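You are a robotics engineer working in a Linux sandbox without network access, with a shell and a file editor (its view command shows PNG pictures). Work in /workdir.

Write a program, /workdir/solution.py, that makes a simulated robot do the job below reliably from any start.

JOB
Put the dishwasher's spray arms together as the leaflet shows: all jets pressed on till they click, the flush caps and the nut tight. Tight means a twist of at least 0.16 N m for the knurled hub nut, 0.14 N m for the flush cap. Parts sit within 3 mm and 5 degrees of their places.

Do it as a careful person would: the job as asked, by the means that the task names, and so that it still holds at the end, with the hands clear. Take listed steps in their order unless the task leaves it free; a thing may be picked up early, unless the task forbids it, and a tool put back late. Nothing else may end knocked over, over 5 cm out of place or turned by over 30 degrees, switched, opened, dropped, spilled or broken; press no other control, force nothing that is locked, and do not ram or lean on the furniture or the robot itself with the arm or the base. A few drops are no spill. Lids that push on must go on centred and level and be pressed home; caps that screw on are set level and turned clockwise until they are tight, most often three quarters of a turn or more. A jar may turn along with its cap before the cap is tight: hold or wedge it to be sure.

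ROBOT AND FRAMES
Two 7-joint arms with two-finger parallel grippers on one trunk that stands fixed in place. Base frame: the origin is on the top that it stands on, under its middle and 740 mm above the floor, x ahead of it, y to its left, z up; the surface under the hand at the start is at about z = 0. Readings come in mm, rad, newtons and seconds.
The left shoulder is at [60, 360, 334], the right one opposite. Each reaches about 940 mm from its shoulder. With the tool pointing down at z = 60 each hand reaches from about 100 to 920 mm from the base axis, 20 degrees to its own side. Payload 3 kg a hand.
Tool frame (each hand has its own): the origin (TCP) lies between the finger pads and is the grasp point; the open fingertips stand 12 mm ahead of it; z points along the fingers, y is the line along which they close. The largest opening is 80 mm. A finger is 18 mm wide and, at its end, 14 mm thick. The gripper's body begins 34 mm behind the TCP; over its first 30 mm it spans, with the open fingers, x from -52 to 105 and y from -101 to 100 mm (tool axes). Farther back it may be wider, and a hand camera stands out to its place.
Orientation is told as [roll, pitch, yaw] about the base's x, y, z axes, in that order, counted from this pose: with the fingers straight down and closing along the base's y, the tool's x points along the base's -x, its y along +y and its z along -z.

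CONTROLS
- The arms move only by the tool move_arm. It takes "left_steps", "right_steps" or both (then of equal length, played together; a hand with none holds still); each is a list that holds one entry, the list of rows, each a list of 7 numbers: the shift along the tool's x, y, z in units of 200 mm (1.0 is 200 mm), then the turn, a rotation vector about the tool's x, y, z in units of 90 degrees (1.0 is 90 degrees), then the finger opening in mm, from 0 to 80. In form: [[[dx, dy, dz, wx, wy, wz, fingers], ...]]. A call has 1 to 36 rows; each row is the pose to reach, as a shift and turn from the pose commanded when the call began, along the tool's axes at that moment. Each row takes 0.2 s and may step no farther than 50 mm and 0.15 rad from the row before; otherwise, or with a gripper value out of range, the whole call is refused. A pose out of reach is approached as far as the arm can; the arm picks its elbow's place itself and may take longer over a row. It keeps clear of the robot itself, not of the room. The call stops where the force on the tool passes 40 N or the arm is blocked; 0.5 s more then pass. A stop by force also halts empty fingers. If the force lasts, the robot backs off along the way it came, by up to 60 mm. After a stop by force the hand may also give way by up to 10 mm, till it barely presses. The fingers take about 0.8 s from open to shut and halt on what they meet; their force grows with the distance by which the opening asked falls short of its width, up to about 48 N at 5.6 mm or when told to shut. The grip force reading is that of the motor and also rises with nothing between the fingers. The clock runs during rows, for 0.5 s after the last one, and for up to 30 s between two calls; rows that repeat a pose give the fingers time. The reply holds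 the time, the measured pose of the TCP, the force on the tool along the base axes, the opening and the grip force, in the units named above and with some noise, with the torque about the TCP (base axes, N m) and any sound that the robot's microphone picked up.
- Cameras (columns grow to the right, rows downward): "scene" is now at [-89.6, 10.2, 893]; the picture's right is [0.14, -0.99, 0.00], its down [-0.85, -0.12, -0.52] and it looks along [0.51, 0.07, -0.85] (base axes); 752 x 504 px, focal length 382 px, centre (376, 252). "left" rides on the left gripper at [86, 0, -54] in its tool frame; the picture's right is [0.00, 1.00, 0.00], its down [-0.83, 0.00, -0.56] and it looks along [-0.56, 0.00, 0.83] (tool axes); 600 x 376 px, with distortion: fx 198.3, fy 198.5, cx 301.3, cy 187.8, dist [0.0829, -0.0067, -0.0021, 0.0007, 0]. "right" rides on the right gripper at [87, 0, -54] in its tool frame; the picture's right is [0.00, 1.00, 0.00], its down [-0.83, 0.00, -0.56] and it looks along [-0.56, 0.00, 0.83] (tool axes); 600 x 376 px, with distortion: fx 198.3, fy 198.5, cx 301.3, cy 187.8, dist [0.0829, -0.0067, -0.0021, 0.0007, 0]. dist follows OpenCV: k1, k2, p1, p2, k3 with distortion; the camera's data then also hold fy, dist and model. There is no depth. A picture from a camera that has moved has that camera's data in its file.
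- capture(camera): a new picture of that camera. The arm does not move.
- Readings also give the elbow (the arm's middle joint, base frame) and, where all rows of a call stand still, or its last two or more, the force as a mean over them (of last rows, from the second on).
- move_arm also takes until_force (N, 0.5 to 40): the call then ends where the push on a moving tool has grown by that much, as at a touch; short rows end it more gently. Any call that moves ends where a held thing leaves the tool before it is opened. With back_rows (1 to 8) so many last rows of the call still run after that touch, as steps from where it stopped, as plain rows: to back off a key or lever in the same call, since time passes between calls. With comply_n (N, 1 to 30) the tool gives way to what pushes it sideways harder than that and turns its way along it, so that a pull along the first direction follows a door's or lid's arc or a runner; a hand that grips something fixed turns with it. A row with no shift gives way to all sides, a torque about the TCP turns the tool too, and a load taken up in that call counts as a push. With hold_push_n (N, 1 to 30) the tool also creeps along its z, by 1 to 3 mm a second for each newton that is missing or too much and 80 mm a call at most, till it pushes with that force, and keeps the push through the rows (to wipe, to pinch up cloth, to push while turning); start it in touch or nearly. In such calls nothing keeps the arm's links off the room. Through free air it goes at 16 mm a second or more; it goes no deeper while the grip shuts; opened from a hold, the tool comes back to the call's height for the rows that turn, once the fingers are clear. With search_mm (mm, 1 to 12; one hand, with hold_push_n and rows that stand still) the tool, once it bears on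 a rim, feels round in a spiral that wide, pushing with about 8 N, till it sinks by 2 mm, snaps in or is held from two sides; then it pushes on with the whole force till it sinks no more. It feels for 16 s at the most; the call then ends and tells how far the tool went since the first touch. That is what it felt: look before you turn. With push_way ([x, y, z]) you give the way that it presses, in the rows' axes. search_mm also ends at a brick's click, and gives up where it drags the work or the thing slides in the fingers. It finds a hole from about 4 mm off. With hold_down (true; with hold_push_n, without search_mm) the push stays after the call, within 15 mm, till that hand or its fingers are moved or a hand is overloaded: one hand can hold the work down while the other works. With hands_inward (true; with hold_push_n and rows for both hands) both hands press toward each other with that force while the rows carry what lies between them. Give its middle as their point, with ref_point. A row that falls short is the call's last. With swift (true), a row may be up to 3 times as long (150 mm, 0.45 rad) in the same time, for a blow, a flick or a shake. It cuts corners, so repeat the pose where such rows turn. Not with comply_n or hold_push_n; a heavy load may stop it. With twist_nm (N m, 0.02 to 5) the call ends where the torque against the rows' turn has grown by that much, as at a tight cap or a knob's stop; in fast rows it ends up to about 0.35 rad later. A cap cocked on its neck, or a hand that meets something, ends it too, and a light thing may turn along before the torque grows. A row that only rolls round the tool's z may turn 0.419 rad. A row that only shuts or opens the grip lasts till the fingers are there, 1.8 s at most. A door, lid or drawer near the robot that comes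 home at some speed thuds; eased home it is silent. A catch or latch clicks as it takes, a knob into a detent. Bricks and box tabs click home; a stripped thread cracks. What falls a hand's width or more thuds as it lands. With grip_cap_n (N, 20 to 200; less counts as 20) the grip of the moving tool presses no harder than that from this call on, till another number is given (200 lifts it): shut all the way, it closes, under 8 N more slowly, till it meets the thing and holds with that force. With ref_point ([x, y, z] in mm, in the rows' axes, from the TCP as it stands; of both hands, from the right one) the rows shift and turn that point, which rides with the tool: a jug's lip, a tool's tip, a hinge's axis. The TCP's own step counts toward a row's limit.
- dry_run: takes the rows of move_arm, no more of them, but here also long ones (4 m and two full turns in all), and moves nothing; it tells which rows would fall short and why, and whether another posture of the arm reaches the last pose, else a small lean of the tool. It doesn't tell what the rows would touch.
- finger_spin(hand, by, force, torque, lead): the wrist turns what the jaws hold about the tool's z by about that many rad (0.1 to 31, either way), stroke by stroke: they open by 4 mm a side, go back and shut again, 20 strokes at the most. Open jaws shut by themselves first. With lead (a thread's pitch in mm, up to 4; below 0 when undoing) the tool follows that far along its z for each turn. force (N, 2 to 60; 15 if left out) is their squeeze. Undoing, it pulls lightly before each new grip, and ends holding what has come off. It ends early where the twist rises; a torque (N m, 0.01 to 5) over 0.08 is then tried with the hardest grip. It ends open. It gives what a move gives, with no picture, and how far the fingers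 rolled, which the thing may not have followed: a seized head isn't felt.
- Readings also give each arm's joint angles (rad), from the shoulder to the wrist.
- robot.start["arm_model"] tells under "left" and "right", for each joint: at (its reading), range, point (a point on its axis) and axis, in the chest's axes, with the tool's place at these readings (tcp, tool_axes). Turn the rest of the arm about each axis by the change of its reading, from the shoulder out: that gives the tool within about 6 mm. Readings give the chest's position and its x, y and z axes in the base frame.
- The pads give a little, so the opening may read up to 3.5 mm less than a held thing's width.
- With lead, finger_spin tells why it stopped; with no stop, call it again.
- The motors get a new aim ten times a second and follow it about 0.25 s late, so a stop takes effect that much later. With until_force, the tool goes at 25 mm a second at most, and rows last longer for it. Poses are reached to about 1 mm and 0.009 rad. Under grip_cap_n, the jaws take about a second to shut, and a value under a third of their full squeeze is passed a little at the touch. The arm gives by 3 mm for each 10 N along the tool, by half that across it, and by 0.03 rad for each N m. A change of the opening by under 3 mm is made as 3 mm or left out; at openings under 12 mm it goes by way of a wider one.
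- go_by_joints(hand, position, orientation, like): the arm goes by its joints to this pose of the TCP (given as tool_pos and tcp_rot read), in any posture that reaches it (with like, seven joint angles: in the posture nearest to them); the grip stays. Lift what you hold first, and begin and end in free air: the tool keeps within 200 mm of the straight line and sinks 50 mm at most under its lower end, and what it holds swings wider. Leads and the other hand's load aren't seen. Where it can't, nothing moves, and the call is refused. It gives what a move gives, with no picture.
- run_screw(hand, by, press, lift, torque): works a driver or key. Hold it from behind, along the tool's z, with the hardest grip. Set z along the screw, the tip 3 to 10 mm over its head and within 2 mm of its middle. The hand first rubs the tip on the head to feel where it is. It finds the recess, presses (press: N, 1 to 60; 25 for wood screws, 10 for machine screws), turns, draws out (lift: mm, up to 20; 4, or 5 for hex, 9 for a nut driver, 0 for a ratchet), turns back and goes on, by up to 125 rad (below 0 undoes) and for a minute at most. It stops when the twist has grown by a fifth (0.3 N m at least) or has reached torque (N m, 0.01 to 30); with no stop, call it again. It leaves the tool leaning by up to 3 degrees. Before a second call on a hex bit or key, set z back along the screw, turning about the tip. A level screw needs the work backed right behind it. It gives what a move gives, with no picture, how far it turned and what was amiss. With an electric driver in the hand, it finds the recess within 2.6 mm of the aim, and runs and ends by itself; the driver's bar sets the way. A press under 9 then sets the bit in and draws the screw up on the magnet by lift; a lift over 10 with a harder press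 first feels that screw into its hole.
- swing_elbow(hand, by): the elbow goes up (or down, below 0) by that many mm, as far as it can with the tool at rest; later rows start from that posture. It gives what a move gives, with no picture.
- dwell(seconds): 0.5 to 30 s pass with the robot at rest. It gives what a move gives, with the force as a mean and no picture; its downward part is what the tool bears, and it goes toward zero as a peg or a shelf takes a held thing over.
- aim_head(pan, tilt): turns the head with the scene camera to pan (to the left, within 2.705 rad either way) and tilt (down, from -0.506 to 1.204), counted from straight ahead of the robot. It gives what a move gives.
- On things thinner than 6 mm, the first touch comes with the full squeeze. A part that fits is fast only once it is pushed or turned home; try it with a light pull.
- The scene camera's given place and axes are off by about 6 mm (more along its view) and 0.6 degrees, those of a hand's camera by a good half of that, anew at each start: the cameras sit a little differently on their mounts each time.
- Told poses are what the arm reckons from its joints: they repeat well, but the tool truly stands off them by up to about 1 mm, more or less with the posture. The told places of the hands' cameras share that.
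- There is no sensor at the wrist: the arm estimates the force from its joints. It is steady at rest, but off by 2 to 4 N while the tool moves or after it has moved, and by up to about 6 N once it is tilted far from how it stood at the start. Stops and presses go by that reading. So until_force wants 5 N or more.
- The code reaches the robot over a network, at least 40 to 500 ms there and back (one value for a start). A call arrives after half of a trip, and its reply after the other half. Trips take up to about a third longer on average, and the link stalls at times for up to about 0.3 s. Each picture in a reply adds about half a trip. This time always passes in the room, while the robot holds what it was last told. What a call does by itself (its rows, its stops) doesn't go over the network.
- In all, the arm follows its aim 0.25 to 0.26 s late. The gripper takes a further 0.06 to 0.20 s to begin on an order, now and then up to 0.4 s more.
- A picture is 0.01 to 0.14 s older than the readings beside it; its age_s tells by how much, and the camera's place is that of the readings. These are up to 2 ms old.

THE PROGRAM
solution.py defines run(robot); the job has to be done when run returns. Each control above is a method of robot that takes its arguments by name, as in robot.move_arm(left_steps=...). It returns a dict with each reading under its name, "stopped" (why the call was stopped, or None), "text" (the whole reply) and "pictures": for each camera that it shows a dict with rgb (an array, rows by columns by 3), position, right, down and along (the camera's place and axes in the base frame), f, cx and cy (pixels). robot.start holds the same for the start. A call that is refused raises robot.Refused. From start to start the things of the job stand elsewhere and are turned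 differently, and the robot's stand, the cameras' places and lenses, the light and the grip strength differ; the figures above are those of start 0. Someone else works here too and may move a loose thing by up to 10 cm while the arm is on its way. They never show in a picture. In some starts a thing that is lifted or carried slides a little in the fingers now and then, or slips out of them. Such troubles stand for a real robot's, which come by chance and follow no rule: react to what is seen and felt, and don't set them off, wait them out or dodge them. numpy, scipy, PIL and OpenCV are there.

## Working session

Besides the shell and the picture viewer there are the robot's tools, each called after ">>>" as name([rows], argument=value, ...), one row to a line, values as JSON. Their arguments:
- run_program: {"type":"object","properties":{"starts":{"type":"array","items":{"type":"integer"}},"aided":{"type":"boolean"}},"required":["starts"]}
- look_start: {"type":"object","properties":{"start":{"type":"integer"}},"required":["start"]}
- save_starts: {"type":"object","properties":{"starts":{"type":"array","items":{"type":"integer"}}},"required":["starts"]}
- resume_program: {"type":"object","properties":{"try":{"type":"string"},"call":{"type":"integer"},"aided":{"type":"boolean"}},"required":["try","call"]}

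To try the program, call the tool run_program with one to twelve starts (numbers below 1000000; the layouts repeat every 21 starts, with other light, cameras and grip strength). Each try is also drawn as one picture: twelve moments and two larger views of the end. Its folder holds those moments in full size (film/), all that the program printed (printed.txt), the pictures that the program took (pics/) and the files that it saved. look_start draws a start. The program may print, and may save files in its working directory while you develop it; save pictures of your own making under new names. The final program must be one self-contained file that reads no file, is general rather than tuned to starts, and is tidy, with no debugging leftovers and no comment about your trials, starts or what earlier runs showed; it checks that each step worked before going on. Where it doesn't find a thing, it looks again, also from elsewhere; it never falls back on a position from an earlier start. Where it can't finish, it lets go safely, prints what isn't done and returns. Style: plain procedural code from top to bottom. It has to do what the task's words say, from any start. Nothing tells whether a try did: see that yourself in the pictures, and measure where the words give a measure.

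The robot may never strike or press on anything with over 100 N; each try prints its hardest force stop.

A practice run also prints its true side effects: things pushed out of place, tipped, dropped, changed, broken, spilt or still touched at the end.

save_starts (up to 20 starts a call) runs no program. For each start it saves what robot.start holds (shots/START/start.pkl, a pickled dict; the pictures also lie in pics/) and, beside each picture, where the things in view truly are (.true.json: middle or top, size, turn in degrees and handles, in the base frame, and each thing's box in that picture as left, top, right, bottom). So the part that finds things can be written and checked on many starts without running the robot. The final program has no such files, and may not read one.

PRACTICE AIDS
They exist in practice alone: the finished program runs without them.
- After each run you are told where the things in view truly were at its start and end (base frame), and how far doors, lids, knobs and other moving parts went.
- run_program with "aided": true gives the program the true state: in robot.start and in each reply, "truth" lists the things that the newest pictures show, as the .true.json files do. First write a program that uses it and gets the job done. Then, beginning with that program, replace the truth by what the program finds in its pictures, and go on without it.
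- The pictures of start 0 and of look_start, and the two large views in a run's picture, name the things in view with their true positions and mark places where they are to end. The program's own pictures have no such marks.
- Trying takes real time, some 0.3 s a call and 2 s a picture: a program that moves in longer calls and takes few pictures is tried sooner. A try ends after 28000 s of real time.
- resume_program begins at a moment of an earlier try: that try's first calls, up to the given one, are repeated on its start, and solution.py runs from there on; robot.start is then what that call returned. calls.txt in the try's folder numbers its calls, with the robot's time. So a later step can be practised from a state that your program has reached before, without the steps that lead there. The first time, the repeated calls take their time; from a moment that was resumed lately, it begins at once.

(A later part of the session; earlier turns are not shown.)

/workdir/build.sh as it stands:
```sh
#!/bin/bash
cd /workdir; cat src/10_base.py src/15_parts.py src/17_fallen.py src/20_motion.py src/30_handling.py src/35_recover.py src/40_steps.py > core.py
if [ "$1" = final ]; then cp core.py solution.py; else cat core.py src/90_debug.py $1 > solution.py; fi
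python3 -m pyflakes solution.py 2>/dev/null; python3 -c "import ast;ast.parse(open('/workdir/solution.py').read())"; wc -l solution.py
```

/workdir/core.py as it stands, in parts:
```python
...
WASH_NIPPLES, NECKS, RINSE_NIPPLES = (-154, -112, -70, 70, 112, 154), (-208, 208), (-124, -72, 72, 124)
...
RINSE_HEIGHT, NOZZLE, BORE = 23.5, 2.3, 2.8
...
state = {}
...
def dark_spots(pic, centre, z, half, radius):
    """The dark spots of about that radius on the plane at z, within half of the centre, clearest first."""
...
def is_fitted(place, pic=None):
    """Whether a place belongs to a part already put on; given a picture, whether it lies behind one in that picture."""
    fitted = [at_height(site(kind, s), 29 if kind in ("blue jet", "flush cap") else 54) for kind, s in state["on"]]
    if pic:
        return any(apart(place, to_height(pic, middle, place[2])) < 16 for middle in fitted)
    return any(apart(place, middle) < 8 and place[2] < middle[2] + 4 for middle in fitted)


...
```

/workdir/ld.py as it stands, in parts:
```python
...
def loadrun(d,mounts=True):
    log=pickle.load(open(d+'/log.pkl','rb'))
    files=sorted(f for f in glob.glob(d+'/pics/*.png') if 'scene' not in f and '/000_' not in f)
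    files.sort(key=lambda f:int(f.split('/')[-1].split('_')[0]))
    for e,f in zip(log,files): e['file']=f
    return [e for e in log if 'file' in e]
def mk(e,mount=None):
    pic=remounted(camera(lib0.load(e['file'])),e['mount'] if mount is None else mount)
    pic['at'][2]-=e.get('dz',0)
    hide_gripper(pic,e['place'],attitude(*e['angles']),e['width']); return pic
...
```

```bash
cd /workdir; cat src/30_handling.py src/35_recover.py
```

```text
# ---------------------------------------------------------------- the wash arm

def wash_marks():
    """The dark bores that the wash arm shows by now, as (distance along it, height, radius)."""
    nipples = [(s, BAR_TOP + 17, NOZZLE) if ("blue jet", s) in state["on"] else (s, NIPPLE_TOP, BORE) for s in WASH_NIPPLES]
    return nipples + [(s, NECK_TOP, 7.9) for s in NECKS if ("flush cap", s) not in state["on"]]


def survey_table(robot):
    """Takes the wash arm's rough pose from the head camera, with the hands out of its view."""
    for hand in HANDS:
        if not state[hand]["holds arm"]:
            park(robot, hand)
    state["arm"] = spot_wash_arm(camera(robot.capture(camera="scene")["pictures"]["scene"]))


def locate_arm(robot, hand, s, stretch=0.015):
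    """Looks at the wash arm from over the place s along it. Returns the picture and the bores seen, by their place."""
    misses = 0
    for _ in range(7):
        over = along_arm(state["arm"], s * (misses != 1), TRAVEL + 50 * (misses == 1))
        travel(robot, hand, over)
        pic = look(robot, hand)
        found = match_row(pic, wash_marks(), state["arm"], 115, stretch)
        if found:
            state["arm"] = found[0]
            if misses != 1 and apart(along_arm(state["arm"], s), over) < 8:
                return pic, {mark[0]: bore for mark, bore in found[1]}
        misses = 0 if found else misses + 1
        if misses == 2:
            survey_table(robot)
    raise Setback("the wash arm is not to be seen")


def confirm_arm(robot, hand):
    """Makes sure by a picture from where the hand is that the wash arm has not been moved."""
    pic = look(robot, hand)
    marks = [(along_arm(state["arm"], s), z, radius) for s, z, radius in wash_marks()]
    marks += [(along_arm(state["arm"] - CROSSWISE, s), RINSE_TOP + 17, NOZZLE) for kind, s in state["on"] if kind == "white jet"]
    if not any(find_bores(pic, place, z, 3, radius) for place, z, radius in marks):
        raise Setback("the wash arm is no longer where it was seen")


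def calibrate(robot, hand):
    """Finds how the hand's camera sits on its mount, by looking at the wash arm's bores from several sides."""
    park(robot, OTHER[hand])
    state[hand].update(mount=np.zeros(6), rise=0.0, width=32)
    locate_arm(robot, hand, 110 * SIDE[hand], stretch=0.15)
    target, pics = along_arm(state["arm"], 110 * SIDE[hand], 26), []
    for angles in ((0, 0, 0), (-1.3, 0, 0), (0, 0, -0.43), (0, 0.52, 0), (0, 0, 0.43), (1.3, 0, 0), (0, -0.35, 0)):
        go(robot, hand, target - attitude(*angles) @ [-9, 0, 88], np.array(angles, float))
        pics.append(look(robot, hand))
    mount, arm = np.zeros(6), state["arm"]
    for stretch in (0.15, 0.03):
        matches = [(pic, match_row(pic, wash_marks(), arm, 30, stretch)) for pic in (remounted(pic, mount) for pic in pics)]
        views = [(pic, match[1]) for pic, match in matches if match]
        if len(views) < 6:
            raise Setback("too few views show the wash arm")
        change, arm, rise, misfit = solve_mount(views, arm)
        mount += change
    if misfit > 0.7:
        raise Setback("the views of the wash arm do not agree")
    state[hand].update(mount=mount, rise=rise)
    state["arm"] = arm


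def hold_arm(robot, hand):
    """Grips the wash arm by its end, so that it cannot turn, and eases that end off the table."""
    s = 208 * SIDE[hand]
    state[hand]["width"] = 56
    locate_arm(robot, hand, s)
    angles = np.array([state["arm"][2] - np.pi * (s > 0), 0, 0])
    go(robot, hand, along_arm(state["arm"], s, TRAVEL - 15), angles)
    for z in (52, TIP + 3):
        if lower(robot, hand, along_arm(state["arm"], s, z), angles) > 3:
            raise Setback("something is in the way beside the wash arm")
        settle(robot, hand, along_arm(state["arm"], s, z), angles)
    fingers(robot, hand, 0, grip_cap_n=200)
    state[hand]["holds arm"] = True
    if not 35 < opening(hand) < 43:
        raise Setback("the grip missed the wash arm")
    sink(robot, {hand: -0.8})


# ---------------------------------------------------------------- fetching and placing

def reaches(hand, place):
    return NEAREST < apart(place, SHOULDER[hand]) < FARTHEST


def site(kind, s):
    """The place over the table where a part belongs."""
    return along_arm(state["arm"] - CROSSWISE * (kind in ("white jet", "red jet")), s)


def on_site(kind, place, within):
    return any(apart(place, site(kind, s)) < within for s in PARTS[kind]["sites"])


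def lies_low(kind, foot):
    """Whether a foot is at the height of the table or of a tray."""
    return -4 < foot[2] < (7.5 if "jet" in kind else 15.5)


def viewpoints():
    return [(x, state["arm"][1] + y) for y in (-480, -340, -170, 0, 170, 340, 500) for x in (290, 400, 530)]


def hand_for(place, hand):
    """That hand, unless the place is out of its reach or far on the other side."""
    across = -SIDE[hand] * np.array([place[1] - state["arm"][1], place[1]])
    return hand if np.all(across < (200, 265)) and reaches(hand, place) else OTHER[hand]


def look_down(robot, hand, kind, place, yaw=0.0):
    """A picture from over a place, with the fingers opened for that kind of part."""
    park(robot, OTHER[hand])
    state[hand]["width"] = 2 * size_of(kind)[0] + 8
    travel(robot, hand, np.array(place, float), yaw)
    return look(robot, hand)


def search(robot, hand, kind):
    """Looks for an upright loose part, first where its kind was last seen and then all over the table.

    Returns the hand that found it, if possible the given one, and two sightings of it.
    """
    last = state["last seen"][kind]
    for x, y in [(np.clip(last[0], 290, 530), last[1])] + sorted(viewpoints(), key=lambda at: apart(at, last) + 200 * (at[0] < 300)):
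        finder = hand_for((x, y), hand)
        first = look_down(robot, finder, kind, (x, y, 130))
        spots = [spot for spot in sight(first, kind, np.array([x + 30, y, 4.0]), (140, 130)) if reaches(finder, spot)]
        if not spots:
            continue
        second = look_down(robot, finder, kind, (x, y + np.copysign(60, state["arm"][1] - y), 130))
        for spot in sorted(spots, key=lambda spot: apart(spot, (x, y))):
            for again in sight(second, kind, spot[:3], 10, spot[3:]):
                foot, miss = triangulate(kind, [(first, spot), (second, again)])
                if miss < 1.5 and lies_low(kind, foot) and not on_site(kind, foot, 20):
                    state["last seen"][kind] = foot
                    return finder, [(first, spot), (second, again)]
    state["astray"].add(kind)
    raise Setback(f"no loose {kind} is to be seen")


def look_closer(robot, hand, kind, sightings, foot):
    """Adds a sighting of the part from where the hand is now; returns its foot, on the support nearest in height."""
    pic = look(robot, hand)
    spots = [spot for spot in sight(pic, kind, foot, 8, sightings[-1][1][3:], known=True) if apart(spot, foot) < 8]
    if spots:
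        sightings.append((pic, spots[0]))
        foot, miss = triangulate(kind, sightings)
    if not spots or miss > 2.0:
        raise Setback(f"the {kind} is no longer where it was seen")
    z, height = foot[2] - 0.7, size_of(kind)[1]
    z = next((support for support in SUPPORTS if abs(support - z) <= 2), z)
    steepest, spot = sightings[2]
    return to_height(steepest, spot[:3] + height * UP, z + height) - height * UP


def grasp(robot, hand, kind, foot, place, angles, leeway=2.0):
    """Lowers the open fingers beside the part toward that pose and shuts them. Tells whether they hold it and nothing else."""
    radius, height = size_of(kind)
    if lower(robot, hand, place, angles, stride=3.0) > 1.5:
        sink(robot, {hand: -0.7})
    if tool(hand)[0][2] - TIP > foot[2] + max(0.6 * height, 2.5):
        return False
    fingers(robot, hand, 0, grip_cap_n=20 if height < 6 else 200)
    if abs(opening(hand) - PARTS[kind]["width"]) > (7 if kind == "hub seal" else leeway):
        fingers(robot, hand, 2 * radius + 8)
        return False
    gap = foot - tool(hand)[0]
    state[hand]["load"] = {"kind": kind, "width": opening(hand), "offset": np.array([gap @ unit(angles[0]), 0, gap[2]]),
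                           "pitch": angles[1] * np.cos(angles[0]), "home": foot}
    return True


def pick(robot, hand, kind, sightings):
    """Grips the sighted part from above and lifts it. A tray's rim beside it calls for a higher or a crosswise grip."""
    foot = triangulate(kind, sightings)[0]
    travel(robot, hand, at_height(foot, 95))
    foot = look_closer(robot, hand, kind, sightings, foot)
    above = foot + (size_of(kind)[1] + TIP + 8) * UP
    angles = np.array([wrap(sightings[2][1][3], np.pi), lean(hand, above), 0])
    if lower(robot, hand, above, angles) > 3:
        raise Setback(f"something is in the way over the {kind}")
    settle(robot, hand, above, angles)
    if kind != "rinse arm":
        foot = look_closer(robot, hand, kind, sightings, foot)
    place = foot + (PARTS[kind]["tips"] + TIP) * UP
    held = grasp(robot, hand, kind, foot, place, angles)
    if not held and 2 < foot[2] < TRAY_RIM:
        held = grasp(robot, hand, kind, foot, at_height(foot, TRAY_RIM + 0.7 + TIP), angles)
    for aside in (-4.5, 4.5):
        if not held and "jet" in kind and foot[2] <= 2:
            crosswise, shift = angles - CROSSWISE[::-1], [0, aside, 0]
            go(robot, hand, above + shift, crosswise, [(at_height(tool(hand)[0], 48), tool(hand)[1]), (at_height(above, 48), crosswise)])
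            settle(robot, hand, above + shift, crosswise)
            held = grasp(robot, hand, kind, foot, place + shift, crosswise)
    if not held:
        raise Setback(f"the grip missed the {kind}")
    lift(robot, hand)


def let_go(robot, hand):
    """Opens the fingers a little and lifts the hand off."""
    state[hand].update({"load": None, "holds arm": False})
    if state[hand]["width"] < opening(hand) - 5:
        fingers(robot, hand, min(80, opening(hand) + 8))
    lift(robot, hand)


def set_down(robot, hand, foot, yaw=0.0):
    """Sets the held part down at that place."""
    load = state[hand]["load"]
    place, angles = foot - load["offset"], np.array([yaw, load["pitch"], 0])
    travel(robot, hand, at_height(place, TRAVEL), yaw)
    lower(robot, hand, place + 10 * UP, angles)
    lower(robot, hand, place - 1.5 * UP, angles, slack=5, stride=2.0)
    state["last seen"][load["kind"]] = foot
    let_go(robot, hand)


def free_spot(s=-140):
    """A place on the table in front of the wash arm that both hands reach."""
    return along_arm(state["arm"], s) - [130, 0, 0]


def fetch(robot, hand, kind):
    """Gets a part into that hand; one that lies out of its reach is passed on by way of the table."""
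    if kind in state["astray"]:
        (recover_rinse_arm if kind == "rinse arm" else recover)(robot, hand, kind)
        state["astray"].discard(kind)
    finder, sightings = search(robot, hand, kind)
    pick(robot, finder, kind, sightings)
    if finder != hand:
        set_down(robot, finder, free_spot())
        fetch(robot, hand, kind)


def check_load(pic, hand):
    """Makes sure by the picture that the part has not slid in the fingers.

    They centre it sideways, so a sideways offset in the picture is the camera's: it goes into the mount and into the aim.
    """
    load, (place, angles) = state[hand]["load"], tool(hand)
    kind, height = load["kind"], size_of(load["kind"])[1]
    mark = [-72, 0, RINSE_HEIGHT] if kind == "rinse arm" else height * UP
    mark = place + attitude(*angles) @ attitude(0, load["pitch"]).T @ (load["offset"] + mark)
    if kind == "rinse arm" or "jet" in kind:
        seen = find_bores(pic, mark, mark[2], 10, BORE if kind == "rinse arm" else NOZZLE)
        if seen and apart(seen[0], mark + [0.7, 0, 0]) > 4.5:
            raise Setback(f"the {kind} has slid in the fingers")
    else:
        foot, share, _ = fit_ring(pic, kind, mark - height * UP)
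        seen = [foot] if share > 0.15 else []
    if seen and kind != "rinse arm" and apart(seen[0], mark) < 3.5:
        load["offset"][1] = 0.6 * (seen[0] - mark)[1]
        state[hand]["mount"][0] -= load["offset"][1]
    return (seen[0] - mark)[:2] if seen else None #DEBUG


def slip_on(robot, hand, seat, entry, play, yaw=0.0):
    """Lowers the held part over the pin whose top is at the height entry, till its foot is within play of the seat."""
    load = state[hand]["load"]
    place, angles = seat - load["offset"], np.array([yaw, load["pitch"], 0])
    above = place + (entry + 2.5 - seat[2]) * UP
    if lower(robot, hand, above, angles) < 2.5:
        settle(robot, hand, above, angles)
    confirm_arm(robot, hand)
    if lower(robot, hand, place, angles, slack=play, stride=2.0) > play:
        send(robot, {hand: [(LEVEL, LEVEL)] * 2}, hold_push_n=8, search_mm=3, push_way=(attitude(*angles).T @ -UP).tolist())
        if lower(robot, hand, at_height(tool(hand)[0], place[2]), angles, slack=play, stride=2.0) > play:
            state["astray"].add(load["kind"])
            raise Setback(f"the {load['kind']} does not go on")


def feel_top(robot, hand, top, width):
    """Touches a part from above with the fingertips that far apart; tells how much higher than top it is."""
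    state[hand]["width"] = width
    travel(robot, hand, at_height(top, TRAVEL))
    lower(robot, hand, top + (TIP + 6) * UP, LEVEL)
    return lower(robot, hand, top + (TIP - 4) * UP, LEVEL, slack=5, stride=1.5) - 4


def press(robot, hand, shares):
    """Presses down harder and harder till it snaps; each hand named travels its share. Tells whether it snapped."""
    depth, snapped = 0.0, False
    while not snapped and depth < 18 and state["reply"][hand + "_wrist_force"][2] < 34:
        step = 1.5 if depth else 4.0
        reply = sink(robot, {name: step * share for name, share in shares.items()})
        depth, snapped = depth + step, "snap" in str(reply.get("heard"))
        if reply["stopped"]:
            return snapped
    sink(robot, {name: -depth * share for name, share in shares.items()})
    return snapped


# ---------------------------------------------------------------- parts that have fallen

def is_fitted(place, pic=None):
    """Whether a place belongs to a part already put on; given a picture, whether it lies behind one in that picture."""
    fitted = [at_height(site(kind, s), 29 if kind in ("blue jet", "flush cap") else 54) for kind, s in state["on"]]
    if pic:
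        return any(apart(place, to_height(pic, middle, place[2])) < 16 for middle in fitted)
    return any(apart(place, middle) < 8 and place[2] < middle[2] + 4 for middle in fitted)


def examine(robot, hand, kind, spot):
    """Looks at a spot from three sides. Returns the poses (middle, axis) of the loose parts of that kind near it."""
    pics = [look_down(robot, hand, kind, at_height(spot, 100), yaw) for yaw in (1.3, 0.0, -1.3)]
    guesses = [place for place, _ in lumps(pics, kind, spot, 42, range(4, 64, 4)) if not is_fitted(place)]
    poses = [fit_pose(pics, kind, guess) for guess in guesses[:3]]
    return [pose for pose in poses if pose and not is_fitted(pose[0])]


def stands(kind, middle, axis):
    """Whether a part is upright, and where it can be picked up as usual or where it belongs."""
    return axis[2] > 0.94 and (lies_low(kind, middle - size_of(kind)[1] / 2 * UP) or on_site(kind, middle, 5))


def heading_of(axis):
    return wrap(np.arctan2(axis[1], axis[0]), np.pi) if abs(axis[2]) < 0.97 else 0.0


def carry_clear(robot, hand, kind, middle, axis):
    """Grips a fallen part from above, wherever the fingers find room, and lays it on the free spot with its axis along x."""
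    foot = middle - extent(kind, -axis[2]) * UP
    for aside, turn in itertools.product((0, -5, 5), (0, np.pi / 2, np.pi / 4, -np.pi / 4)):
        yaw = wrap(heading_of(axis) + turn, np.pi)
        place = foot + aside * unit(yaw) + (PARTS[kind]["tips"] + TIP) * UP
        above, angles = at_height(place, middle[2] + extent(kind, axis[2]) + TIP + 4), np.array([yaw, lean(hand, place), 0])
        state[hand]["width"] = 2 * extent(kind, axis @ unit(yaw + np.pi / 2)) + 8
        go(robot, hand, at_height(tool(hand)[0], 100), tool(hand)[1])
        go(robot, hand, at_height(place, 100), angles)
        if lower(robot, hand, above, angles) < 3:
            settle(robot, hand, above, angles)
            if grasp(robot, hand, kind, foot, place, angles, leeway=5.0):
                set_down(robot, hand, free_spot(), wrap(yaw - heading_of(axis), np.pi))
                return
    raise Setback(f"the fingers find no room beside the fallen {kind}")


def turn_over(robot, hand, kind, middle, axis):
    """Grips a part with the hand tipped one way and sets it down with the hand tipped the other way, so that its top comes up."""
    yaw, tilt = heading_of(axis), np.arccos(axis[2])
    first, last = (-0.55, min(0.88, tilt - 0.55)) if axis[0] < 0 or axis[2] < -0.97 else (0.88, max(-0.55, 0.88 - tilt))
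    start, end = (angles_of(Rotation.from_euler("yz", [pitch, yaw])) for pitch in (first, last))
    place = middle - 7 * attitude(*start)[:, 2]
    place[2] = max(place[2], TIP + 3.6)
    above = at_height(place, 45)
    state[hand]["width"] = 2 * size_of(kind)[0] + 8
    go(robot, hand, above, start, [(at_height(place, 100), start)])
    settle(robot, hand, above, start)
    if not grasp(robot, hand, kind, place - TIP * UP, place, start):
        raise Setback(f"the grip missed the fallen {kind}")
    grip = attitude(*start).T @ (middle - tool(hand)[0])
    place = at_height(middle, extent(kind, -np.cos(tilt - abs(last - first))) - 1) - attitude(*end) @ grip
    go(robot, hand, at_height(place, 40), end, [(above, start)])
    lower(robot, hand, at_height(place, max(place[2], TIP + 3)), end, slack=4, stride=2.0)
    let_go(robot, hand)


def stand_up(robot, hand, kind, middle, axis):
    """Stands a fallen part upright on the free spot, by as many new grips as that takes."""
    spot = free_spot()
    for _ in range(8):
        if apart(middle, spot) > 25 or abs(heading_of(axis)) > 0.4 or hand != "left" or axis[2] > 0.94:
            carry_clear(robot, hand, kind, middle, axis)
        else:
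            turn_over(robot, hand, kind, middle, axis)
        hand, state["last seen"][kind] = "left", spot
        poses = examine(robot, hand, kind, spot)
        if not poses:
            break
        middle, axis = min(poses, key=lambda pose: apart(pose[0], spot))
        if stands(kind, middle, axis):
            return
    raise Setback(f"the {kind} does not come to stand upright")


def recover(robot, hand, kind):
    """Looks all over the table till each loose part of that kind is accounted for, and stands up one that has fallen."""
    leads = []
    for x, y in viewpoints():
        pic = look_down(robot, hand_for((x, y), hand), kind, (x, y, 130))
        leads += [(score - apart(spot, state["last seen"][kind]) / 2500, spot)
                  for spot, score in lumps([pic], kind, (x + 20, y), 150, [12]) if not is_fitted(spot, pic)]
    missing = sum((kind, s) not in state["on"] for s in PARTS[kind]["sites"])
    visited, standing = [], []
    for _, spot in sorted(leads, key=lambda lead: -lead[0]):
        finder = hand_for(spot, hand)
        if not reaches(finder, spot) or any(apart(spot, other) < 25 for other in visited + standing):
            continue
        visited.append(spot)
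        for middle, axis in examine(robot, finder, kind, spot):
            if not stands(kind, middle, axis):
                stand_up(robot, finder, kind, middle, axis)
                return
            if all(apart(middle, other) > 10 for other in standing):
                standing.append(middle)
        if len(standing) >= missing or len(visited) >= missing + 14:
            return


def recover_rinse_arm(robot, hand, kind):
    """Takes a rinse arm that lies askew by its bar, and lays it on the free table beside the wash arm."""
    views = ((at_height(state["arm"], 130) + [0, y, 0], yaw) for y in (0, -120, -240, -360) for yaw in (1.3, -1.3, 0.0))
    poses = (spot_rinse_arm(look_down(robot, hand, kind, over, yaw), over) for over, yaw in views)
    middle, way = next(filter(None, poses), (None, None))
    if middle is None or on_site(kind, middle, 3):
        return
    for s in np.copysign(1, way[2]) * np.array([60, 100, -60, -100]):
        tips = middle + s * way - 17 * UP
        angles = np.array([heading_of(way), lean(hand, tips + 50 * UP), 0])
        go(robot, hand, at_height(tips, 130), angles, [(at_height(tool(hand)[0], 130), tool(hand)[1])])
        if grasp(robot, hand, kind, tips - 2 * UP, tips + TIP * UP, angles, leeway=26.0):
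            turned = np.copysign(np.pi / 2, s)
            go(robot, hand, at_height(free_spot(-10), HIGH), np.array([turned, 0, 0]), [(at_height(tips, HIGH), angles)])
            set_down(robot, hand, free_spot(abs(s) - 70) + 4.5 * UP, turned)
            state["last seen"][kind] = free_spot(-70)
            return
    raise Setback("the fingers find no room beside the fallen rinse arm")
```

```bash
cd /workdir; cat src/40_steps.py src/90_debug.py; cat inject.py; cat mkres.py; cat ev.sh
```

```text
# ---------------------------------------------------------------- the steps of the leaflet

def see_jet(pic, kind, s, seat):
    """Notes and tells whether the picture shows a jet standing on the nipple at s."""
    state["on"].discard((kind, s))
    if any(abs(spot[0] - seat[0]) < 3 and abs(spot[1] - seat[1]) < 8 for spot in sight(pic, kind, seat + 0.5 * UP, 6)):
        state["on"].add((kind, s))
    return (kind, s) in state["on"]


def press_jet_home(robot, kind, s, seat, shares):
    """Presses a jet onto its nipple: in the grip if it is held, and else or thereafter with the shut fingertips."""
    top, snapped = seat + size_of(kind)[1] * UP, False
    if state["left"]["load"]:
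        slip_on(robot, "left", seat + UP, seat[2] + 7.5, 2.0)
        state["on"].add((kind, s))
        snapped = press(robot, "left", shares)
        let_go(robot, "left")
    if not snapped:
        if abs(feel_top(robot, "left", top, 0)) > 3.5:
            raise Setback("no jet is felt on the nipple")
        snapped = press(robot, "left", shares) or tool("left")[0][2] - TIP < top[2] + 0.4
        lift(robot, "left")
    if not snapped:
        raise Setback("the jet has not clicked")


def fit_blue_jet(robot, s):
    kind = "blue jet"
    pic, bores = locate_arm(robot, "left", s)
    if not see_jet(pic, kind, s, along_arm(state["arm"], s, BAR_TOP)):
        fetch(robot, "left", kind)
        pic, bores = locate_arm(robot, "left", s)
        check_load(pic, "left")
    seat = at_height(bores[s], BAR_TOP) if state["left"]["load"] and s in bores else along_arm(state["arm"], s, BAR_TOP)
    press_jet_home(robot, kind, s, seat, {"left": 1.0})
    pic, _ = locate_arm(robot, "left", s)
    if not see_jet(pic, kind, s, along_arm(state["arm"], s, BAR_TOP)):
        raise Setback("the jet is not seen on its nipple")


def put_on(robot, hand, kind, s, rest, entry):
    """Puts a part loosely on the neck or the hub at s, where its foot is to rest at that height."""
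    height = size_of(kind)[1]
    if (kind, s) not in state["on"] and apart(state["last seen"][kind], along_arm(state["arm"], s)) > 15:
        fetch(robot, hand, kind)
        pic, bores = locate_arm(robot, hand, s)
        check_load(pic, hand)
        seat = at_height(bores.get(s, along_arm(state["arm"], s)), rest + 1.0 * (height < 6))
        slip_on(robot, hand, seat, entry, 2.0, yaw=(state["arm"][2] - np.pi / 2) * (kind == "rinse arm"))
        let_go(robot, hand)
    state["on"].add((kind, s))
    locate_arm(robot, hand, s)
    excess = feel_top(robot, hand, along_arm(state["arm"], s, rest + height), 22)
    if excess < -2.5:
        state["on"].discard((kind, s))
        state["last seen"][kind] = along_arm(state["arm"], s) - [30, 0, 0]
    if abs(excess) > 1.8:
        raise Setback(f"its top is {excess:.1f} mm off the height it should have")
    lift(robot, hand)


def twist_tight(robot, hand, rest):
    """Turns on in small steps till the twist, over its reading at rest, shows the thread's end. Tells whether it did."""
    most = 0.0
    for _ in range(16):
        most = max(most, twist(robot, hand, 0.07)[hand + "_torque"][2] - rest)
        if most > 0.48:
            break
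    return most > 0.35


def tighten(robot, hand, kind, s, seat, lead, turns):
    """Screws a part down to its seat, stroke by stroke, while the other hand holds the wash arm."""
    part, height, stroke = PARTS[kind], size_of(kind)[1], 3.4
    park(robot, hand)
    hold_arm(robot, OTHER[hand])
    state[hand]["width"] = part["width"] + 11
    locate_arm(robot, hand, s)
    place, wound = along_arm(state["arm"], s, seat + 6 + TIP), np.array([2.9 if hand == "right" else 0.5, 0, 0])
    if lower(robot, hand, place, LEVEL) > 2:
        raise Setback("the fingers cannot get down beside it")
    settle(robot, hand, place, LEVEL)
    turned, resists, tight = 0.0, False, False
    while not tight:
        if turned > 2 * np.pi * (turns + 1.5):
            raise Setback("it turns without getting tight")
        twist(robot, hand, tool(hand)[1][0] - wound[0])
        settle(robot, hand, place, wound)
        rest = state["reply"][hand + "_torque"][2]
        fingers(robot, hand, 0, grip_cap_n=200)
        if abs(opening(hand) - part["width"]) > 2.5:
            raise Setback("the grip missed it")
        if resists:
            tight, resists = twist_tight(robot, hand, rest), False
        else:
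            resists = bool(twist(robot, hand, stroke, lead, twist_nm=0.4)["stopped"])
        turned += wound[0] - tool(hand)[1][0]
        fingers(robot, hand, part["width"] + 11)
    twist(robot, hand, tool(hand)[1][0])
    lift(robot, hand)
    let_go(robot, OTHER[hand])
    excess = feel_top(robot, hand, at_height(place, seat + height), 22)
    if excess > 1.5:
        raise Setback(f"it is stuck {excess:.1f} mm over its seat")
    lift(robot, hand)


def look_at_nipple(robot, kind, s):
    """Looks at the rinse arm's nipple at s from over it. Returns the picture and the rinse arm's pose."""
    locate_arm(robot, "left", 0)
    rinse = state["arm"] - CROSSWISE
    travel(robot, "left", along_arm(rinse, s, TRAVEL + 15))
    pic = look(robot, "left")
    capped = see_jet(pic, kind, s, along_arm(rinse, s, RINSE_TOP))
    nipple = along_arm(rinse, s, RINSE_TOP + (17 if capped else 7.5))
    bores = find_bores(pic, nipple, nipple[2], 8, NOZZLE if capped else BORE)
    if not bores:
        raise Setback("the nipple is not where it should be")
    rinse[2] += (bores[0] - nipple) @ unit(rinse[2] + np.pi / 2) / s
    return pic, rinse


def slanted(place, end):
    """The right hand's pose at that place when it leans out of the left one's way, at the rinse arm's near or far end."""
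    least = 0.2 if end > 0 else np.interp(place[1], (0, 100), (0, -0.2))
    return place, np.array([0, lean("right", place, SLANT, least), SLANT])


def fit_rinse_jet(robot, kind, s):
    """The rinse arm rocks on its hub, so the right hand backs its other end while the left one presses."""
    park(robot, "right")
    pic, rinse = look_at_nipple(robot, kind, s)
    if (kind, s) not in state["on"]:
        fetch(robot, "left", kind)
        park(robot, "right")
        pic, rinse = look_at_nipple(robot, kind, s)
        check_load(pic, "left")
    far = -124 * np.sign(s)
    touch = along_arm(rinse, far + 2 * np.sign(far), RINSE_TOP + (17 if ("red jet", far) in state["on"] else 7.5))
    angles = slanted(touch + 45 * UP, far)[1]
    backing = touch - attitude(*angles) @ [0, -FINGER, TIP]
    away, state["right"]["width"] = backing + [0, -250, 50], 0
    travel(robot, "right", away)
    try:
        go(robot, "right", backing + 25 * UP, angles, [slanted(backing + [0, -170, 50], far)])
        if lower(robot, "right", backing, angles) > 3:
            raise Setback("the right hand cannot get down on the rinse arm")
        press_jet_home(robot, kind, s, along_arm(rinse, s, RINSE_TOP), {"left": 1.0, "right": abs(s) / 126})
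    finally:
        way = [slanted(at_height(tool("right")[0], backing[2] + 35), far), slanted(away + [0, 80, 0], far)]
        go(robot, "right", away, upright("right", away), way)
    look_at_nipple(robot, kind, s)
    if (kind, s) not in state["on"]:
        raise Setback("the jet is not seen on its nipple")


# ---------------------------------------------------------------- the job

def withdraw(robot, hand):
    """Parks a hand; it keeps a part that it carries."""
    if not state[hand]["load"]:
        let_go(robot, hand)
    park(robot, hand)


def unload(robot, hand):
    load = state[hand]["load"]
    if load:
        set_down(robot, hand, free_spot(-185) if "jet" in load["kind"] else load["home"])
        park(robot, hand)


def tidy_up(robot):
    """Gets both hands clear and sets down what they carry. Each is tried twice, since one arm can block the other."""
    for action, hand in itertools.product((withdraw, withdraw, unload, unload), HANDS):
        try:
            action(robot, hand)
        except (Setback, robot.Refused) as trouble:
            print(f"while clearing the hands: {trouble}")


def attempt(robot, name, step, *details):
    """Does a step, starting it afresh after each setback. Tells whether it got done."""
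    for _ in range(10):
        try:
            step(robot, *details)
            state["astray"].clear()
            return True
        except (Setback, robot.Refused) as trouble:
            print(f"{name}: {trouble}")
            tidy_up(robot)
    return False


def plan():
    """The steps in the leaflet's order, as (name, function, its arguments)."""
    steps = [(f"calibrate the {hand} camera", calibrate, hand) for hand in ("right", "left")]
    steps += [(f"press on the blue jet at {s} mm", fit_blue_jet, s) for s in WASH_NIPPLES]
    for hand, s in zip(("right", "left"), NECKS):
        steps += [(f"put on the {hand} flush cap", put_on, hand, "flush cap", s, 24.0, NECK_TOP),
                  (f"tighten the {hand} flush cap", tighten, hand, "flush cap", s, BAR_TOP, 2.0, 2.0)]
    steps += [(f"put on the {kind}", put_on, "right", kind, 0, rest, entry) for kind, rest, entry in
              (("hub seal", 28.0, SPINDLE_TOP), ("rinse arm", 32.0, SPINDLE_TOP), ("washer", 48.0, SPINDLE_TOP), ("hub nut", 60.0, STUD_TOP))]
    steps += [("tighten the hub nut", tighten, "right", "hub nut", 0, 52.0, 1.25, 6.4)]
    steps += [(f"press on the {kind} at {s} mm", fit_rinse_jet, kind, s) for kind in ("white jet", "red jet") for s in PARTS[kind]["sites"]]
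    return steps


def begin(robot):
    arm = spot_wash_arm(camera(robot.start["pictures"]["scene"]))
    state.update({"reply": robot.start, "arm": arm, "on": set(), "astray": set(),
                  "last seen": {kind: (400, arm[1] + (340 if "jet" in kind else -340)) for kind in PARTS}})
    for hand in HANDS:
        state[hand] = {"width": 80, "mount": np.zeros(6), "rise": 0.0, "load": None, "holds arm": False}


def run(robot):
    begin(robot)
    steps = plan()
    while steps and attempt(robot, *steps[0]):
        steps.pop(0)
    tidy_up(robot)
    print("Not done: " + "; ".join(step[0] for step in steps) if steps else "The spray arms are assembled.")


# ---- DEBUG (not part of the final program)
import pickle as _pickle, time as _time, traceback as _tb, copy as _copy
np.set_printoptions(suppress=True, precision=2, linewidth=220)
LOG = []; DBG = {'calls': 0, 'truth': None}
NAMES={"blue jet":"blue wash jet","red jet":"red rinse jet","white jet":"white rinse jet","flush cap":"flush cap","hub seal":"hub seal","washer":"bearing washer","hub nut":"knurled hub nut","rinse arm":"rinse arm"}
def _t(): return f"[{state['reply']['t']:7.1f} #{DBG['calls']}]"
def _short(v):
    if isinstance(v, dict): return '{..}' if 'rgb' in v or len(v) > 4 else str({k: _short(x) for k, x in v.items()})
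    if isinstance(v, np.ndarray): return str(v.round(2))
    if isinstance(v, (list, tuple)): return '(' + ','.join(_short(x) for x in v) + ')'
    if isinstance(v, float): return f'{v:.2f}'
    return '' if hasattr(v, 'move_arm') else str(v)
def _trace(name, post=None):
    f = globals()[name]
    def g(*a, **k):
        r = f(*a, **k)
        print(_t(), name, ' '.join(_short(x) for x in a)[:110], '->', _short(r)[:150], post(*a) if post else '')
        return r
    globals()[name] = g
def _hand(*a):
    h = [x for x in a if isinstance(x, str) and x in HANDS][0]; r = state['reply']
    return f"p={tool(h)[0].round(1)} F={r[h+'_wrist_force']} Tz={r[h+'_torque'][2]} w={opening(h)} gf={r[h+'_gripper_force']}"
for _n in ('lower', 'fingers', 'feel_top', 'press', 'twist_tight'): _trace(_n, _hand)
for _n in ('check_load', 'solve_mount', 'grasp', 'carry_clear', 'turn_over', 'recover'): _trace(_n)
def _near(robot, hand, kind, spot):
    return 'TRUE ' + str([(t['centre'], t['tilt']) for t in DBG['truth'] or [] if t['name'] == NAMES[kind] and apart(t['centre'], spot) < 60])
_trace('examine', _near)
_de = differential_evolution
def differential_evolution(*a, **k):
    r = _de(*a, **k); print(_t(), 'fit', r.x[:3].round(1), np.degrees(r.x[3:]).round(), 'score', round(-r.fun, 2)); return r
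_lc = look_closer
def look_closer(robot, hand, kind, sightings, foot):
    r = _lc(robot, hand, kind, sightings, foot); f, m = triangulate(kind, sightings); print(_t(), 'closer', kind, r, 'tri', f, round(m, 2)); return r
_trace('locate_arm', lambda *a: f"arm={state['arm'][:2].round(1)} {np.degrees(state['arm'][2]):.1f}")
class _Spy:
    def __init__(s, robot): s._r = robot; s.start = robot.start; s.Refused = robot.Refused
    def move_arm(s, **k):
        r = s._r.move_arm(**k); DBG['calls'] += 1
        for h in HANDS:
            if state[h]['holds arm'] and np.linalg.norm(r[h + '_wrist_force']) > 12: print(f"[{r['t']:7.1f} #{DBG['calls']}] HOLD", h, r[h + '_wrist_force'], r[h + '_tool_pos'], list(k))
        extra = {a: r.get(a) for a in ('stopped', 'heard') if r.get(a)}
        if 'search_mm' in k: extra['text'] = [l for l in r['text'].split('\n') if 'first touch' in l]
        if 'out of reach' in r['text']: extra['reach'] = [l for l in r['text'].split('\n') if 'out of reach' in l][0][30:] + str([r[h + '_joint angles'] for h in HANDS])
        if extra and not ('until_force' in k and 'as much as was asked' in str(r.get('stopped')) and not r.get('heard')):
            h = [h for h in HANDS if h + '_steps' in k][0]
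            print(f"[{r['t']:7.1f} #{DBG['calls']}] EVENT", str(extra)[:420], r[h + '_tool_pos'], r[h + '_wrist_force'], r[h + '_gripper_width'])
        return r
    def swing_elbow(s, **k):
        j = state['reply'][k['hand'] + '_joint angles']; r = s._r.swing_elbow(**k); DBG['calls'] += 1
        print(f"[{r['t']:7.1f} #{DBG['calls']}] SWING", k['hand'], j, '->', r[k['hand'] + '_joint angles'], r[k['hand'] + '_tool_pos']); return r
    def go_by_joints(s, **k):
        j = state['reply'][k['hand'] + '_joint angles']
        try: r = s._r.go_by_joints(**k)
        except s.Refused as e: print(_t(), 'JOINTS refused', j, e); raise
        DBG['calls'] += 1
        print(f"[{r['t']:7.1f} #{DBG['calls']}] JOINTS", k['hand'], j, '->', r[k['hand'] + '_joint angles'], r[k['hand'] + '_tool_pos'], r.get('stopped')); return r
    def capture(s, camera):
        r = s._r.capture(camera=camera); DBG['calls'] += 1; DBG['truth'] = r.get('truth')
        if camera in HANDS:
            p, a = tool(camera); st = state[camera]
            LOG.append(dict(hand=camera, place=p, angles=a, width=opening(camera), mount=st['mount'].copy(), dz=st['rise'], call=DBG['calls'], tag=DBG.get('step'), truth=r.get('truth'), load=st['load'], arm=state['arm'].copy(), on=set(state['on'])))
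            if st['load'] and r.get('truth'):
                c = [t for t in r['truth'] if t['name'] == NAMES[st['load']['kind']]]
                c = min(c, key=lambda t: np.linalg.norm(np.array(t['centre']) - p), default=None)
                if c: print(_t(), 'HELD', c['name'], 'true-assumed', (np.r_[c['centre'][:2], c['foot_top_z'][0]] - p - st['load']['offset']).round(1), 'tilt', c['tilt'])
        return r
    def __getattr__(s, n): return getattr(s._r, n)
_attempt = attempt
def attempt(robot, name, step, *details):
    DBG['step'] = name
    print(_t(), '=====', name, f'(cpu {_time.process_time():.0f})')
    SAVED[name] = (DBG['calls'], _copy.deepcopy({k: v for k, v in state.items() if k != 'reply'}))
    _pickle.dump(LOG, open('log.pkl', 'wb')); _pickle.dump(SAVED, open('saved.pkl', 'wb'))
    return _attempt(robot, name, step, *details)
SAVED = {}
_run = run
def run(robot):
    try: _run(_Spy(robot))
    except Exception: _tb.print_exc(); print(_tb.format_exc())
    _pickle.dump(LOG, open('log.pkl', 'wb'))

# ---- practice only: lets parts fall while they are carried
_mv = _Spy.move_arm
INJ = {'rng': None, 'load': None, 'at': None, 'done': set()}
def _inject(s, **k):
    if INJ['rng'] is None: INJ['rng'] = np.random.default_rng(int(abs(s.start['left_tool_pos'][0]) * 10) + SEED)
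    rng = INJ['rng']
    for h in HANDS:
        load = state[h]['load']
        if load and h + '_steps' in k:
            if INJ['load'] is not load:
                INJ['load'] = load
                INJ['at'] = int(rng.choice([0, 1, 1, 1, 1, 2])) if DBG['step'] not in INJ['done'] and rng.random() < CHANCE.get(load['kind'], 0.3) else None
                INJ['done'].add(DBG['step'])
            if INJ['at'] is not None:
                INJ['at'] -= 1
                if INJ['at'] < 0:
                    INJ['at'] = None
                    rows = [list(r) for r in k[h + '_steps'][0]][:26]
                    j = int(rng.integers(len(rows)))
                    rows += [list(rows[-1]) for _ in range(9)]
                    for r in rows[j:j + 3]: r[6] = PARTS[load['kind']]['width'] + 10
                    k = {h + '_steps': [rows]}
                    print(_t(), 'INJECT', load['kind'], 'row', j, 'of', len(rows) - 9, 'from', tool(h)[0])
    return _mv(s, **k)
_Spy.move_arm = _inject
SEED = 1
CHANCE = {'blue jet': 0.3, 'white jet': 0.4, 'red jet': 0.4, 'flush cap': 0.4, 'hub seal': 0.5, 'washer': 0.5, 'hub nut': 0.6, 'rinse arm': 0.6}
"""usage: mkres.py RUN 'step name' [extra.py]  -> builds solution.py that restores the state saved at that step"""
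import sys,pickle,base64,subprocess
run,name=sys.argv[1:3]
S=pickle.load(open(f'runs/{run}/saved.pkl','rb'))
name=[k for k in S if name in k][0]
call,st=S[name]
txt=f'''
import base64 as _b
_ST=_pickle.loads(_b.b64decode({base64.b64encode(pickle.dumps(st))!r}))
_begin=begin
def begin(robot):
    state.update(_ST); state['reply']=robot.start; DBG['calls']={call}
    if 'after_restore' in globals(): after_restore(robot)
_plan=plan
def plan():
    p=_plan(); k=[s[0] for s in p].index({name!r}); return p[k:][:globals().get('NSTEPS',99)]
'''
if len(sys.argv)>3: txt+=open(sys.argv[3]).read()
open('/tmp/res.py','w').write(txt)
subprocess.run(['./build.sh','/tmp/res.py'])
print(run,name,'call',call)
#!/bin/bash
# setbacks per run
for d in "$@"; do echo "=== $d"; grep -v '^\[' $d/printed.txt | cut -c1-190 | sed -E 's/\[[-0-9. ]+\]/[..]/' | uniq -c; done
```

```bash
cd /workdir; cat /tmp/b.py; cat ld.py; ls runs | tail -30; nproc; ./ev.sh runs/028_*
```

```text
exec(open('core.py').read()); exec(open('ld.py').read())
L=loadrun('runs/028_start60')
sel=[e for e in L if 900<e['call']<1060 and abs(e['place'][1]-100)<250 and e['hand']=='right']+[e for e in L if e['call']>2400 and e['hand']=='right' and abs(e['place'][1]-100)<150]
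for e in sel:
    state.update(arm=e['arm'],on=e['on'])
    pic=mk(e); t0=time.time(); n=len([b for b in dark_spots(pic,e['place'],45,200,BORE) if not is_fitted(b,pic)])
    print(e['call'],e['place'],e['angles'][0].round(1),e['file'].split('/')[-1],n,spot_rinse_arm(pic,e['place']),[(t['centre'],t['tilt'],t['yaw']) for t in e['truth'] if t['name']=='rinse arm'],round(time.time()-t0,1))
import pickle,glob,lib0,time,sys,json
def loadrun(d,mounts=True):
    log=pickle.load(open(d+'/log.pkl','rb'))
    files=sorted(f for f in glob.glob(d+'/pics/*.png') if 'scene' not in f and '/000_' not in f)
    files.sort(key=lambda f:int(f.split('/')[-1].split('_')[0]))
    for e,f in zip(log,files): e['file']=f
    return [e for e in log if 'file' in e]
def mk(e,mount=None):
    pic=remounted(camera(lib0.load(e['file'])),e['mount'] if mount is None else mount)
    pic['at'][2]-=e.get('dz',0)
    hide_gripper(pic,e['place'],attitude(*e['angles']),e['width']); return pic
np.set_printoptions(suppress=True,precision=2,linewidth=200)
022_start1
022_start12
022_start16
022_start19
022_start2
022_start8
023_start46
023_start47
023_start48
023_start49
023_start51
023_start52
023_start53
023_start55
023_start56
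023_start59
023_start60
023_start61
024_start0
025_start61
026_start15
026_start47
026_start48
026_start49
026_start60
026_start61
027_start47
028_start47
028_start60
028_start61
2
=== runs/028_start47
      1 put on the right flush cap: the flush cap slipped out of the fingers
      1 put on the right flush cap: its top is -3.7 mm off the height it should have
      5 put on the right flush cap: the grip missed the fallen flush cap
      1 put on the right flush cap: the flush cap does not come to stand upright
      2 put on the right flush cap: the grip missed the fallen flush cap
      1 Not done: put on the right flush cap; tighten the right flush cap; put on the left flush cap; tighten the left flush cap; put on the hub seal; put on the rinse arm; put on the washer; put on
=== runs/028_start60
      1 press on the blue jet at 154 mm: the blue jet slipped out of the fingers
      1 press on the blue jet at 154 mm: the blue jet does not go on
      1 put on the right flush cap: the flush cap slipped out of the fingers
      1 put on the hub seal: the hub seal slipped out of the fingers
      1 put on the hub seal: its top is -4.1 mm off the height it should have
      1 put on the rinse arm: the rinse arm slipped out of the fingers
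      1 put on the rinse arm: its top is -3.7 mm off the height it should have
      4 put on the rinse arm: no loose rinse arm is to be seen
      2 put on the rinse arm: the fingers find no room beside the fallen rinse arm
      2 put on the rinse arm: no loose rinse arm is to be seen
      1 Not done: put on the rinse arm; put on the washer; put on the hub nut; tighten the hub nut; press on the white jet at -72 mm; press on the white jet at 72 mm; press on the red jet at 124 mm;
=== runs/028_start61
      1 press on the blue jet at -112 mm: the blue jet slipped out of the fingers
      1 put on the left flush cap: the flush cap slipped out of the fingers
      9 put on the left flush cap: the left hand did not get to [..]: out of reach
      1 Not done: put on the left flush cap; tighten the left flush cap; put on the hub seal; put on the rinse arm; put on the washer; put on the hub nut; tighten the hub nut; press on the white jet
```

```bash
cd /workdir; ./build.sh; cat > /tmp/b2.py <<'EOF'
exec(open('core.py').read()); exec(open('ld.py').read())
def all_fits(pic, centre):
    spots = [spot for spot in dark_spots(pic, centre, 45, 200, BORE) if not is_fitted(spot, pic)][:20]
    rays = [spot - pic["at"] for spot in sorted(spots, key=lambda spot: spot[0])]
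    out=[]
    for idx in itertools.combinations(range(len(rays)),4):
        four=[np.cross(np.eye(3), rays[i] / np.linalg.norm(rays[i])) for i in idx]
        terms = np.concatenate([np.kron([1, s / 100], across) for across, s in zip(four, RINSE_NIPPLES)])
        fit = np.linalg.svd(terms)[2][-1]
        fit *= np.copysign(100 / np.linalg.norm(fit[3:]), -fit[2])
        if np.abs(terms @ fit).max() < 0.8 and 10 < pic["at"][2] + fit[2] < 95:
            out.append(((pic["at"] + fit[:3]).round(1), (fit[3:] / 100).round(2), round(np.abs(terms @ fit).max(),2)))
    return out
L=loadrun('runs/028_start60')
sel=[e for e in L if 900<e['call']<1060 and abs(e['place'][1]-100)<250 and e['hand']=='right']+[e for e in L if e['call']>2400 and e['hand']=='right' and abs(e['place'][1]-100)<150]
for e in sel:
    state.update(arm=e['arm'],on=e['on'])
    pic=mk(e)
    f=all_fits(pic,e['place'])
    if f: print(e['call'],e['place'],e['angles'][0].round(1),e['file'].split('/')[-1],f,[(t['centre'],t['tilt'],t['yaw']) for t in e['truth'] if t['name']=='rinse arm'])
print(len(sel))
EOF
python3 /tmp/b2.py; grep -n "rinse arm" runs/028_start60/printed.txt | head -20 | cut -c1-220
```

```text
1377 solution.py
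956 [474.3 123.6  98.1] 1.3 1018_right.png [(array([442.3,  77.4,  49.8]), array([ 0.99, -0.1 ,  0.12]), np.float64(0.25)), (array([445.3,  79. ,  45.3]), array([ 0.99, -0.1 ,  0.13]), np.float64(0.31))] [([444.0, 82.0, 38.0], 23, -93.0)]
974 [495.8 105.1 101.8] 1.3 1036_right.png [(array([444.6,  79.2,  44.8]), array([ 0.98, -0.11,  0.14]), np.float64(0.37))] [([444.0, 82.0, 38.0], 23, -93.0)]
980 [477.2  73.4 100.6] 1.3 1042_right.png [(array([442.2,  77.3,  49.6]), array([ 0.99, -0.1 ,  0.12]), np.float64(0.06))] [([444.0, 82.0, 38.0], 23, -93.0)]
984 [476.6  73.2 100.1] -1.3 1046_right.png [(array([441.9,  77.6,  49.4]), array([ 0.99, -0.09,  0.12]), np.float64(0.4)), (array([440.9,  76.8,  38.7]), array([ 0.99, -0.09,  0.13]), np.float64(0.79))] [([444.0, 82.0, 38.0], 23, -93.0)]
1002 [448.1  88.6 100. ] 1.3 1065_right.png [(array([442.2,  77.7,  49.7]), array([ 0.99, -0.1 ,  0.12]), np.float64(0.3))] [([444.0, 82.0, 38.0], 23, -93.0)]
1004 [448.3  89.5  99.7] -0.0 1067_right.png [(array([478.9,  74.6,  52.5]), array([ 0.93, -0.1 , -0.37]), np.float64(0.79))] [([444.0, 82.0, 38.0], 23, -93.0)]
1018 [469.8  47.8  99.7] -1.3 1081_right.png [(array([438.7,  76.9,  44.1]), array([ 0.99, -0.08,  0.1 ]), np.float64(0.79)), (array([441.3,  77. ,  49.7]), array([ 0.99, -0.1 ,  0.12]), np.float64(0.26))] [([444.0, 82.0, 38.0], 23, -93.0)]
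1024 [494.3  42.8  99.7] -1.3 1088_right.png [(array([566.4,  75.5,  93.3]), array([ 0.85, -0.41, -0.34]), np.float64(0.59))] [([444.0, 82.0, 38.0], 23, -93.0)]
1036 [475.9 163.5  99.8] 1.3 1100_right.png [(array([404. ,  89.6,  50.8]), array([ 0.71, -0.01,  0.71]), np.float64(0.76))] [([444.0, 82.0, 38.0], 23, -93.0)]
1052 [440.4 129.   98.1] 1.3 1116_right.png [(array([441.6,  77.8,  49.7]), array([ 0.99, -0.1 ,  0.12]), np.float64(0.15)), (array([446.6,  79.8,  45.4]), array([ 0.99, -0.11,  0.13]), np.float64(0.58))] [([444.0, 82.0, 38.0], 23, -93.0)]
2441 [465.4  33.3 100. ] 1.3 2523_right.png [(array([422. ,  70.6,  47.3]), array([ 0.98, -0.15,  0.16]), np.float64(0.13))] [([425.0, 74.0, 35.0], 17, -96.0)]
2445 [465.9  34.1 100.5] -1.3 2527_right.png [(array([424.7,  70.2,  42.2]), array([ 0.97, -0.15,  0.18]), np.float64(0.75))] [([425.0, 74.0, 35.0], 17, -96.0)]
2447 [443.9  76.   99.4] 1.3 2530_right.png [(array([422.8,  71.2,  46.9]), array([ 0.98, -0.13,  0.15]), np.float64(0.28))] [([425.0, 74.0, 35.0], 17, -96.0)]
2461 [300.9  93.7 100.6] -0.0 2544_right.png [(array([460.5, 198. ,  23.5]), array([ 0.16,  0.99, -0.05]), np.float64(0.5))] [([425.0, 74.0, 35.0], 17, -96.0)]
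2469 [478.1 159.7  99.6] -1.3 2552_right.png [(array([423.2,  71.2,  46.7]), array([ 0.98, -0.14,  0.15]), np.float64(0.24))] [([425.0, 74.0, 35.0], 17, -96.0)]
2471 [421.7  98.   99.7] 1.3 2554_right.png [(array([422.2,  71.6,  46.8]), array([ 0.98, -0.14,  0.16]), np.float64(0.18))] [([425.0, 74.0, 35.0], 17, -96.0)]
2477 [439.4 125.6  99.8] 1.3 2560_right.png [(array([422.1,  71.2,  47.1]), array([ 0.98, -0.14,  0.16]), np.float64(0.26)), (array([426.2,  72.2,  42.2]), array([ 0.98, -0.14,  0.17]), np.float64(0.71)), (array([372.7,  82.5,  23.5]), array([ 0.61, -0.28,  0.74]), np.float64(0.51)), (array([380.2,  77.9,  37.2]), array([ 0.61, -0.28,  0.74]), np.float64(0.3))] [([425.0, 74.0, 35.0], 17, -96.0)]
70
388:[ 1258.6 #889] ===== put on the rinse arm (cpu 100)
389:[ 1264.3 #895] closer rinse arm [ 458.83 -194.35    0.  ] tri [ 457.39 -194.33    1.98] 0.12
393:[ 1273.6 #901] grasp  right rinse arm [ 458.83 -194.35    0.  ] [ 458.83 -194.35   20.9 ] [-0.01  0.    0.  ] -> True 
394:[ 1274.7 #902] INJECT rinse arm row 8 of 9 from [ 458.2 -194.1  109.5]
395:put on the rinse arm: the rinse arm slipped out of the fingers
400:put on the rinse arm: its top is -3.7 mm off the height it should have
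404:[ 1348.5 #960] examine  right rinse arm [475.5  122.97  12.  ] -> () TRUE [([444.0, 82.0, 38.0], 23)]
408:[ 1362.8 #966] examine  right rinse arm [457.   -81.53  12.  ] -> () TRUE []
412:[ 1377.0 #972] examine  right rinse arm [ 454.5  -271.03   12.  ] -> () TRUE []
416:[ 1391.3 #978] examine  right rinse arm [498.   104.97  12.  ] -> () TRUE [([444.0, 82.0, 38.0], 23)]
420:[ 1405.4 #984] examine  right rinse arm [476.5   72.97  12.  ] -> () TRUE [([444.0, 82.0, 38.0], 23)]
424:[ 1421.7 #991] examine  left rinse arm [520.5  518.47  12.  ] -> () TRUE []
429:[ 1440.0 #1000] examine  right rinse arm [614.5   52.47  12.  ] -> () TRUE []
433:[ 1454.8 #1006] examine  right rinse arm [448.    89.47  12.  ] -> () TRUE [([444.0, 82.0, 38.0], 23)]
437:[ 1469.7 #1012] examine  right rinse arm [ 399.   -277.53   12.  ] -> () TRUE []
441:[ 1484.2 #1018] examine  right rinse arm [469.    47.47  12.  ] -> () TRUE [([444.0, 82.0, 38.0], 23)]
445:[ 1499.1 #1024] examine  right rinse arm [494.5   42.97  12.  ] -> () TRUE []
450:[ 1518.1 #1033] examine  left rinse arm [481.   344.47  12.  ] -> () TRUE []
454:[ 1534.5 #1040] examine  right rinse arm [476.5  163.97  12.  ] -> () TRUE []
459:[ 1552.3 #1048] examine  left rinse arm [531.   442.97  12.  ] -> () TRUE []
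```

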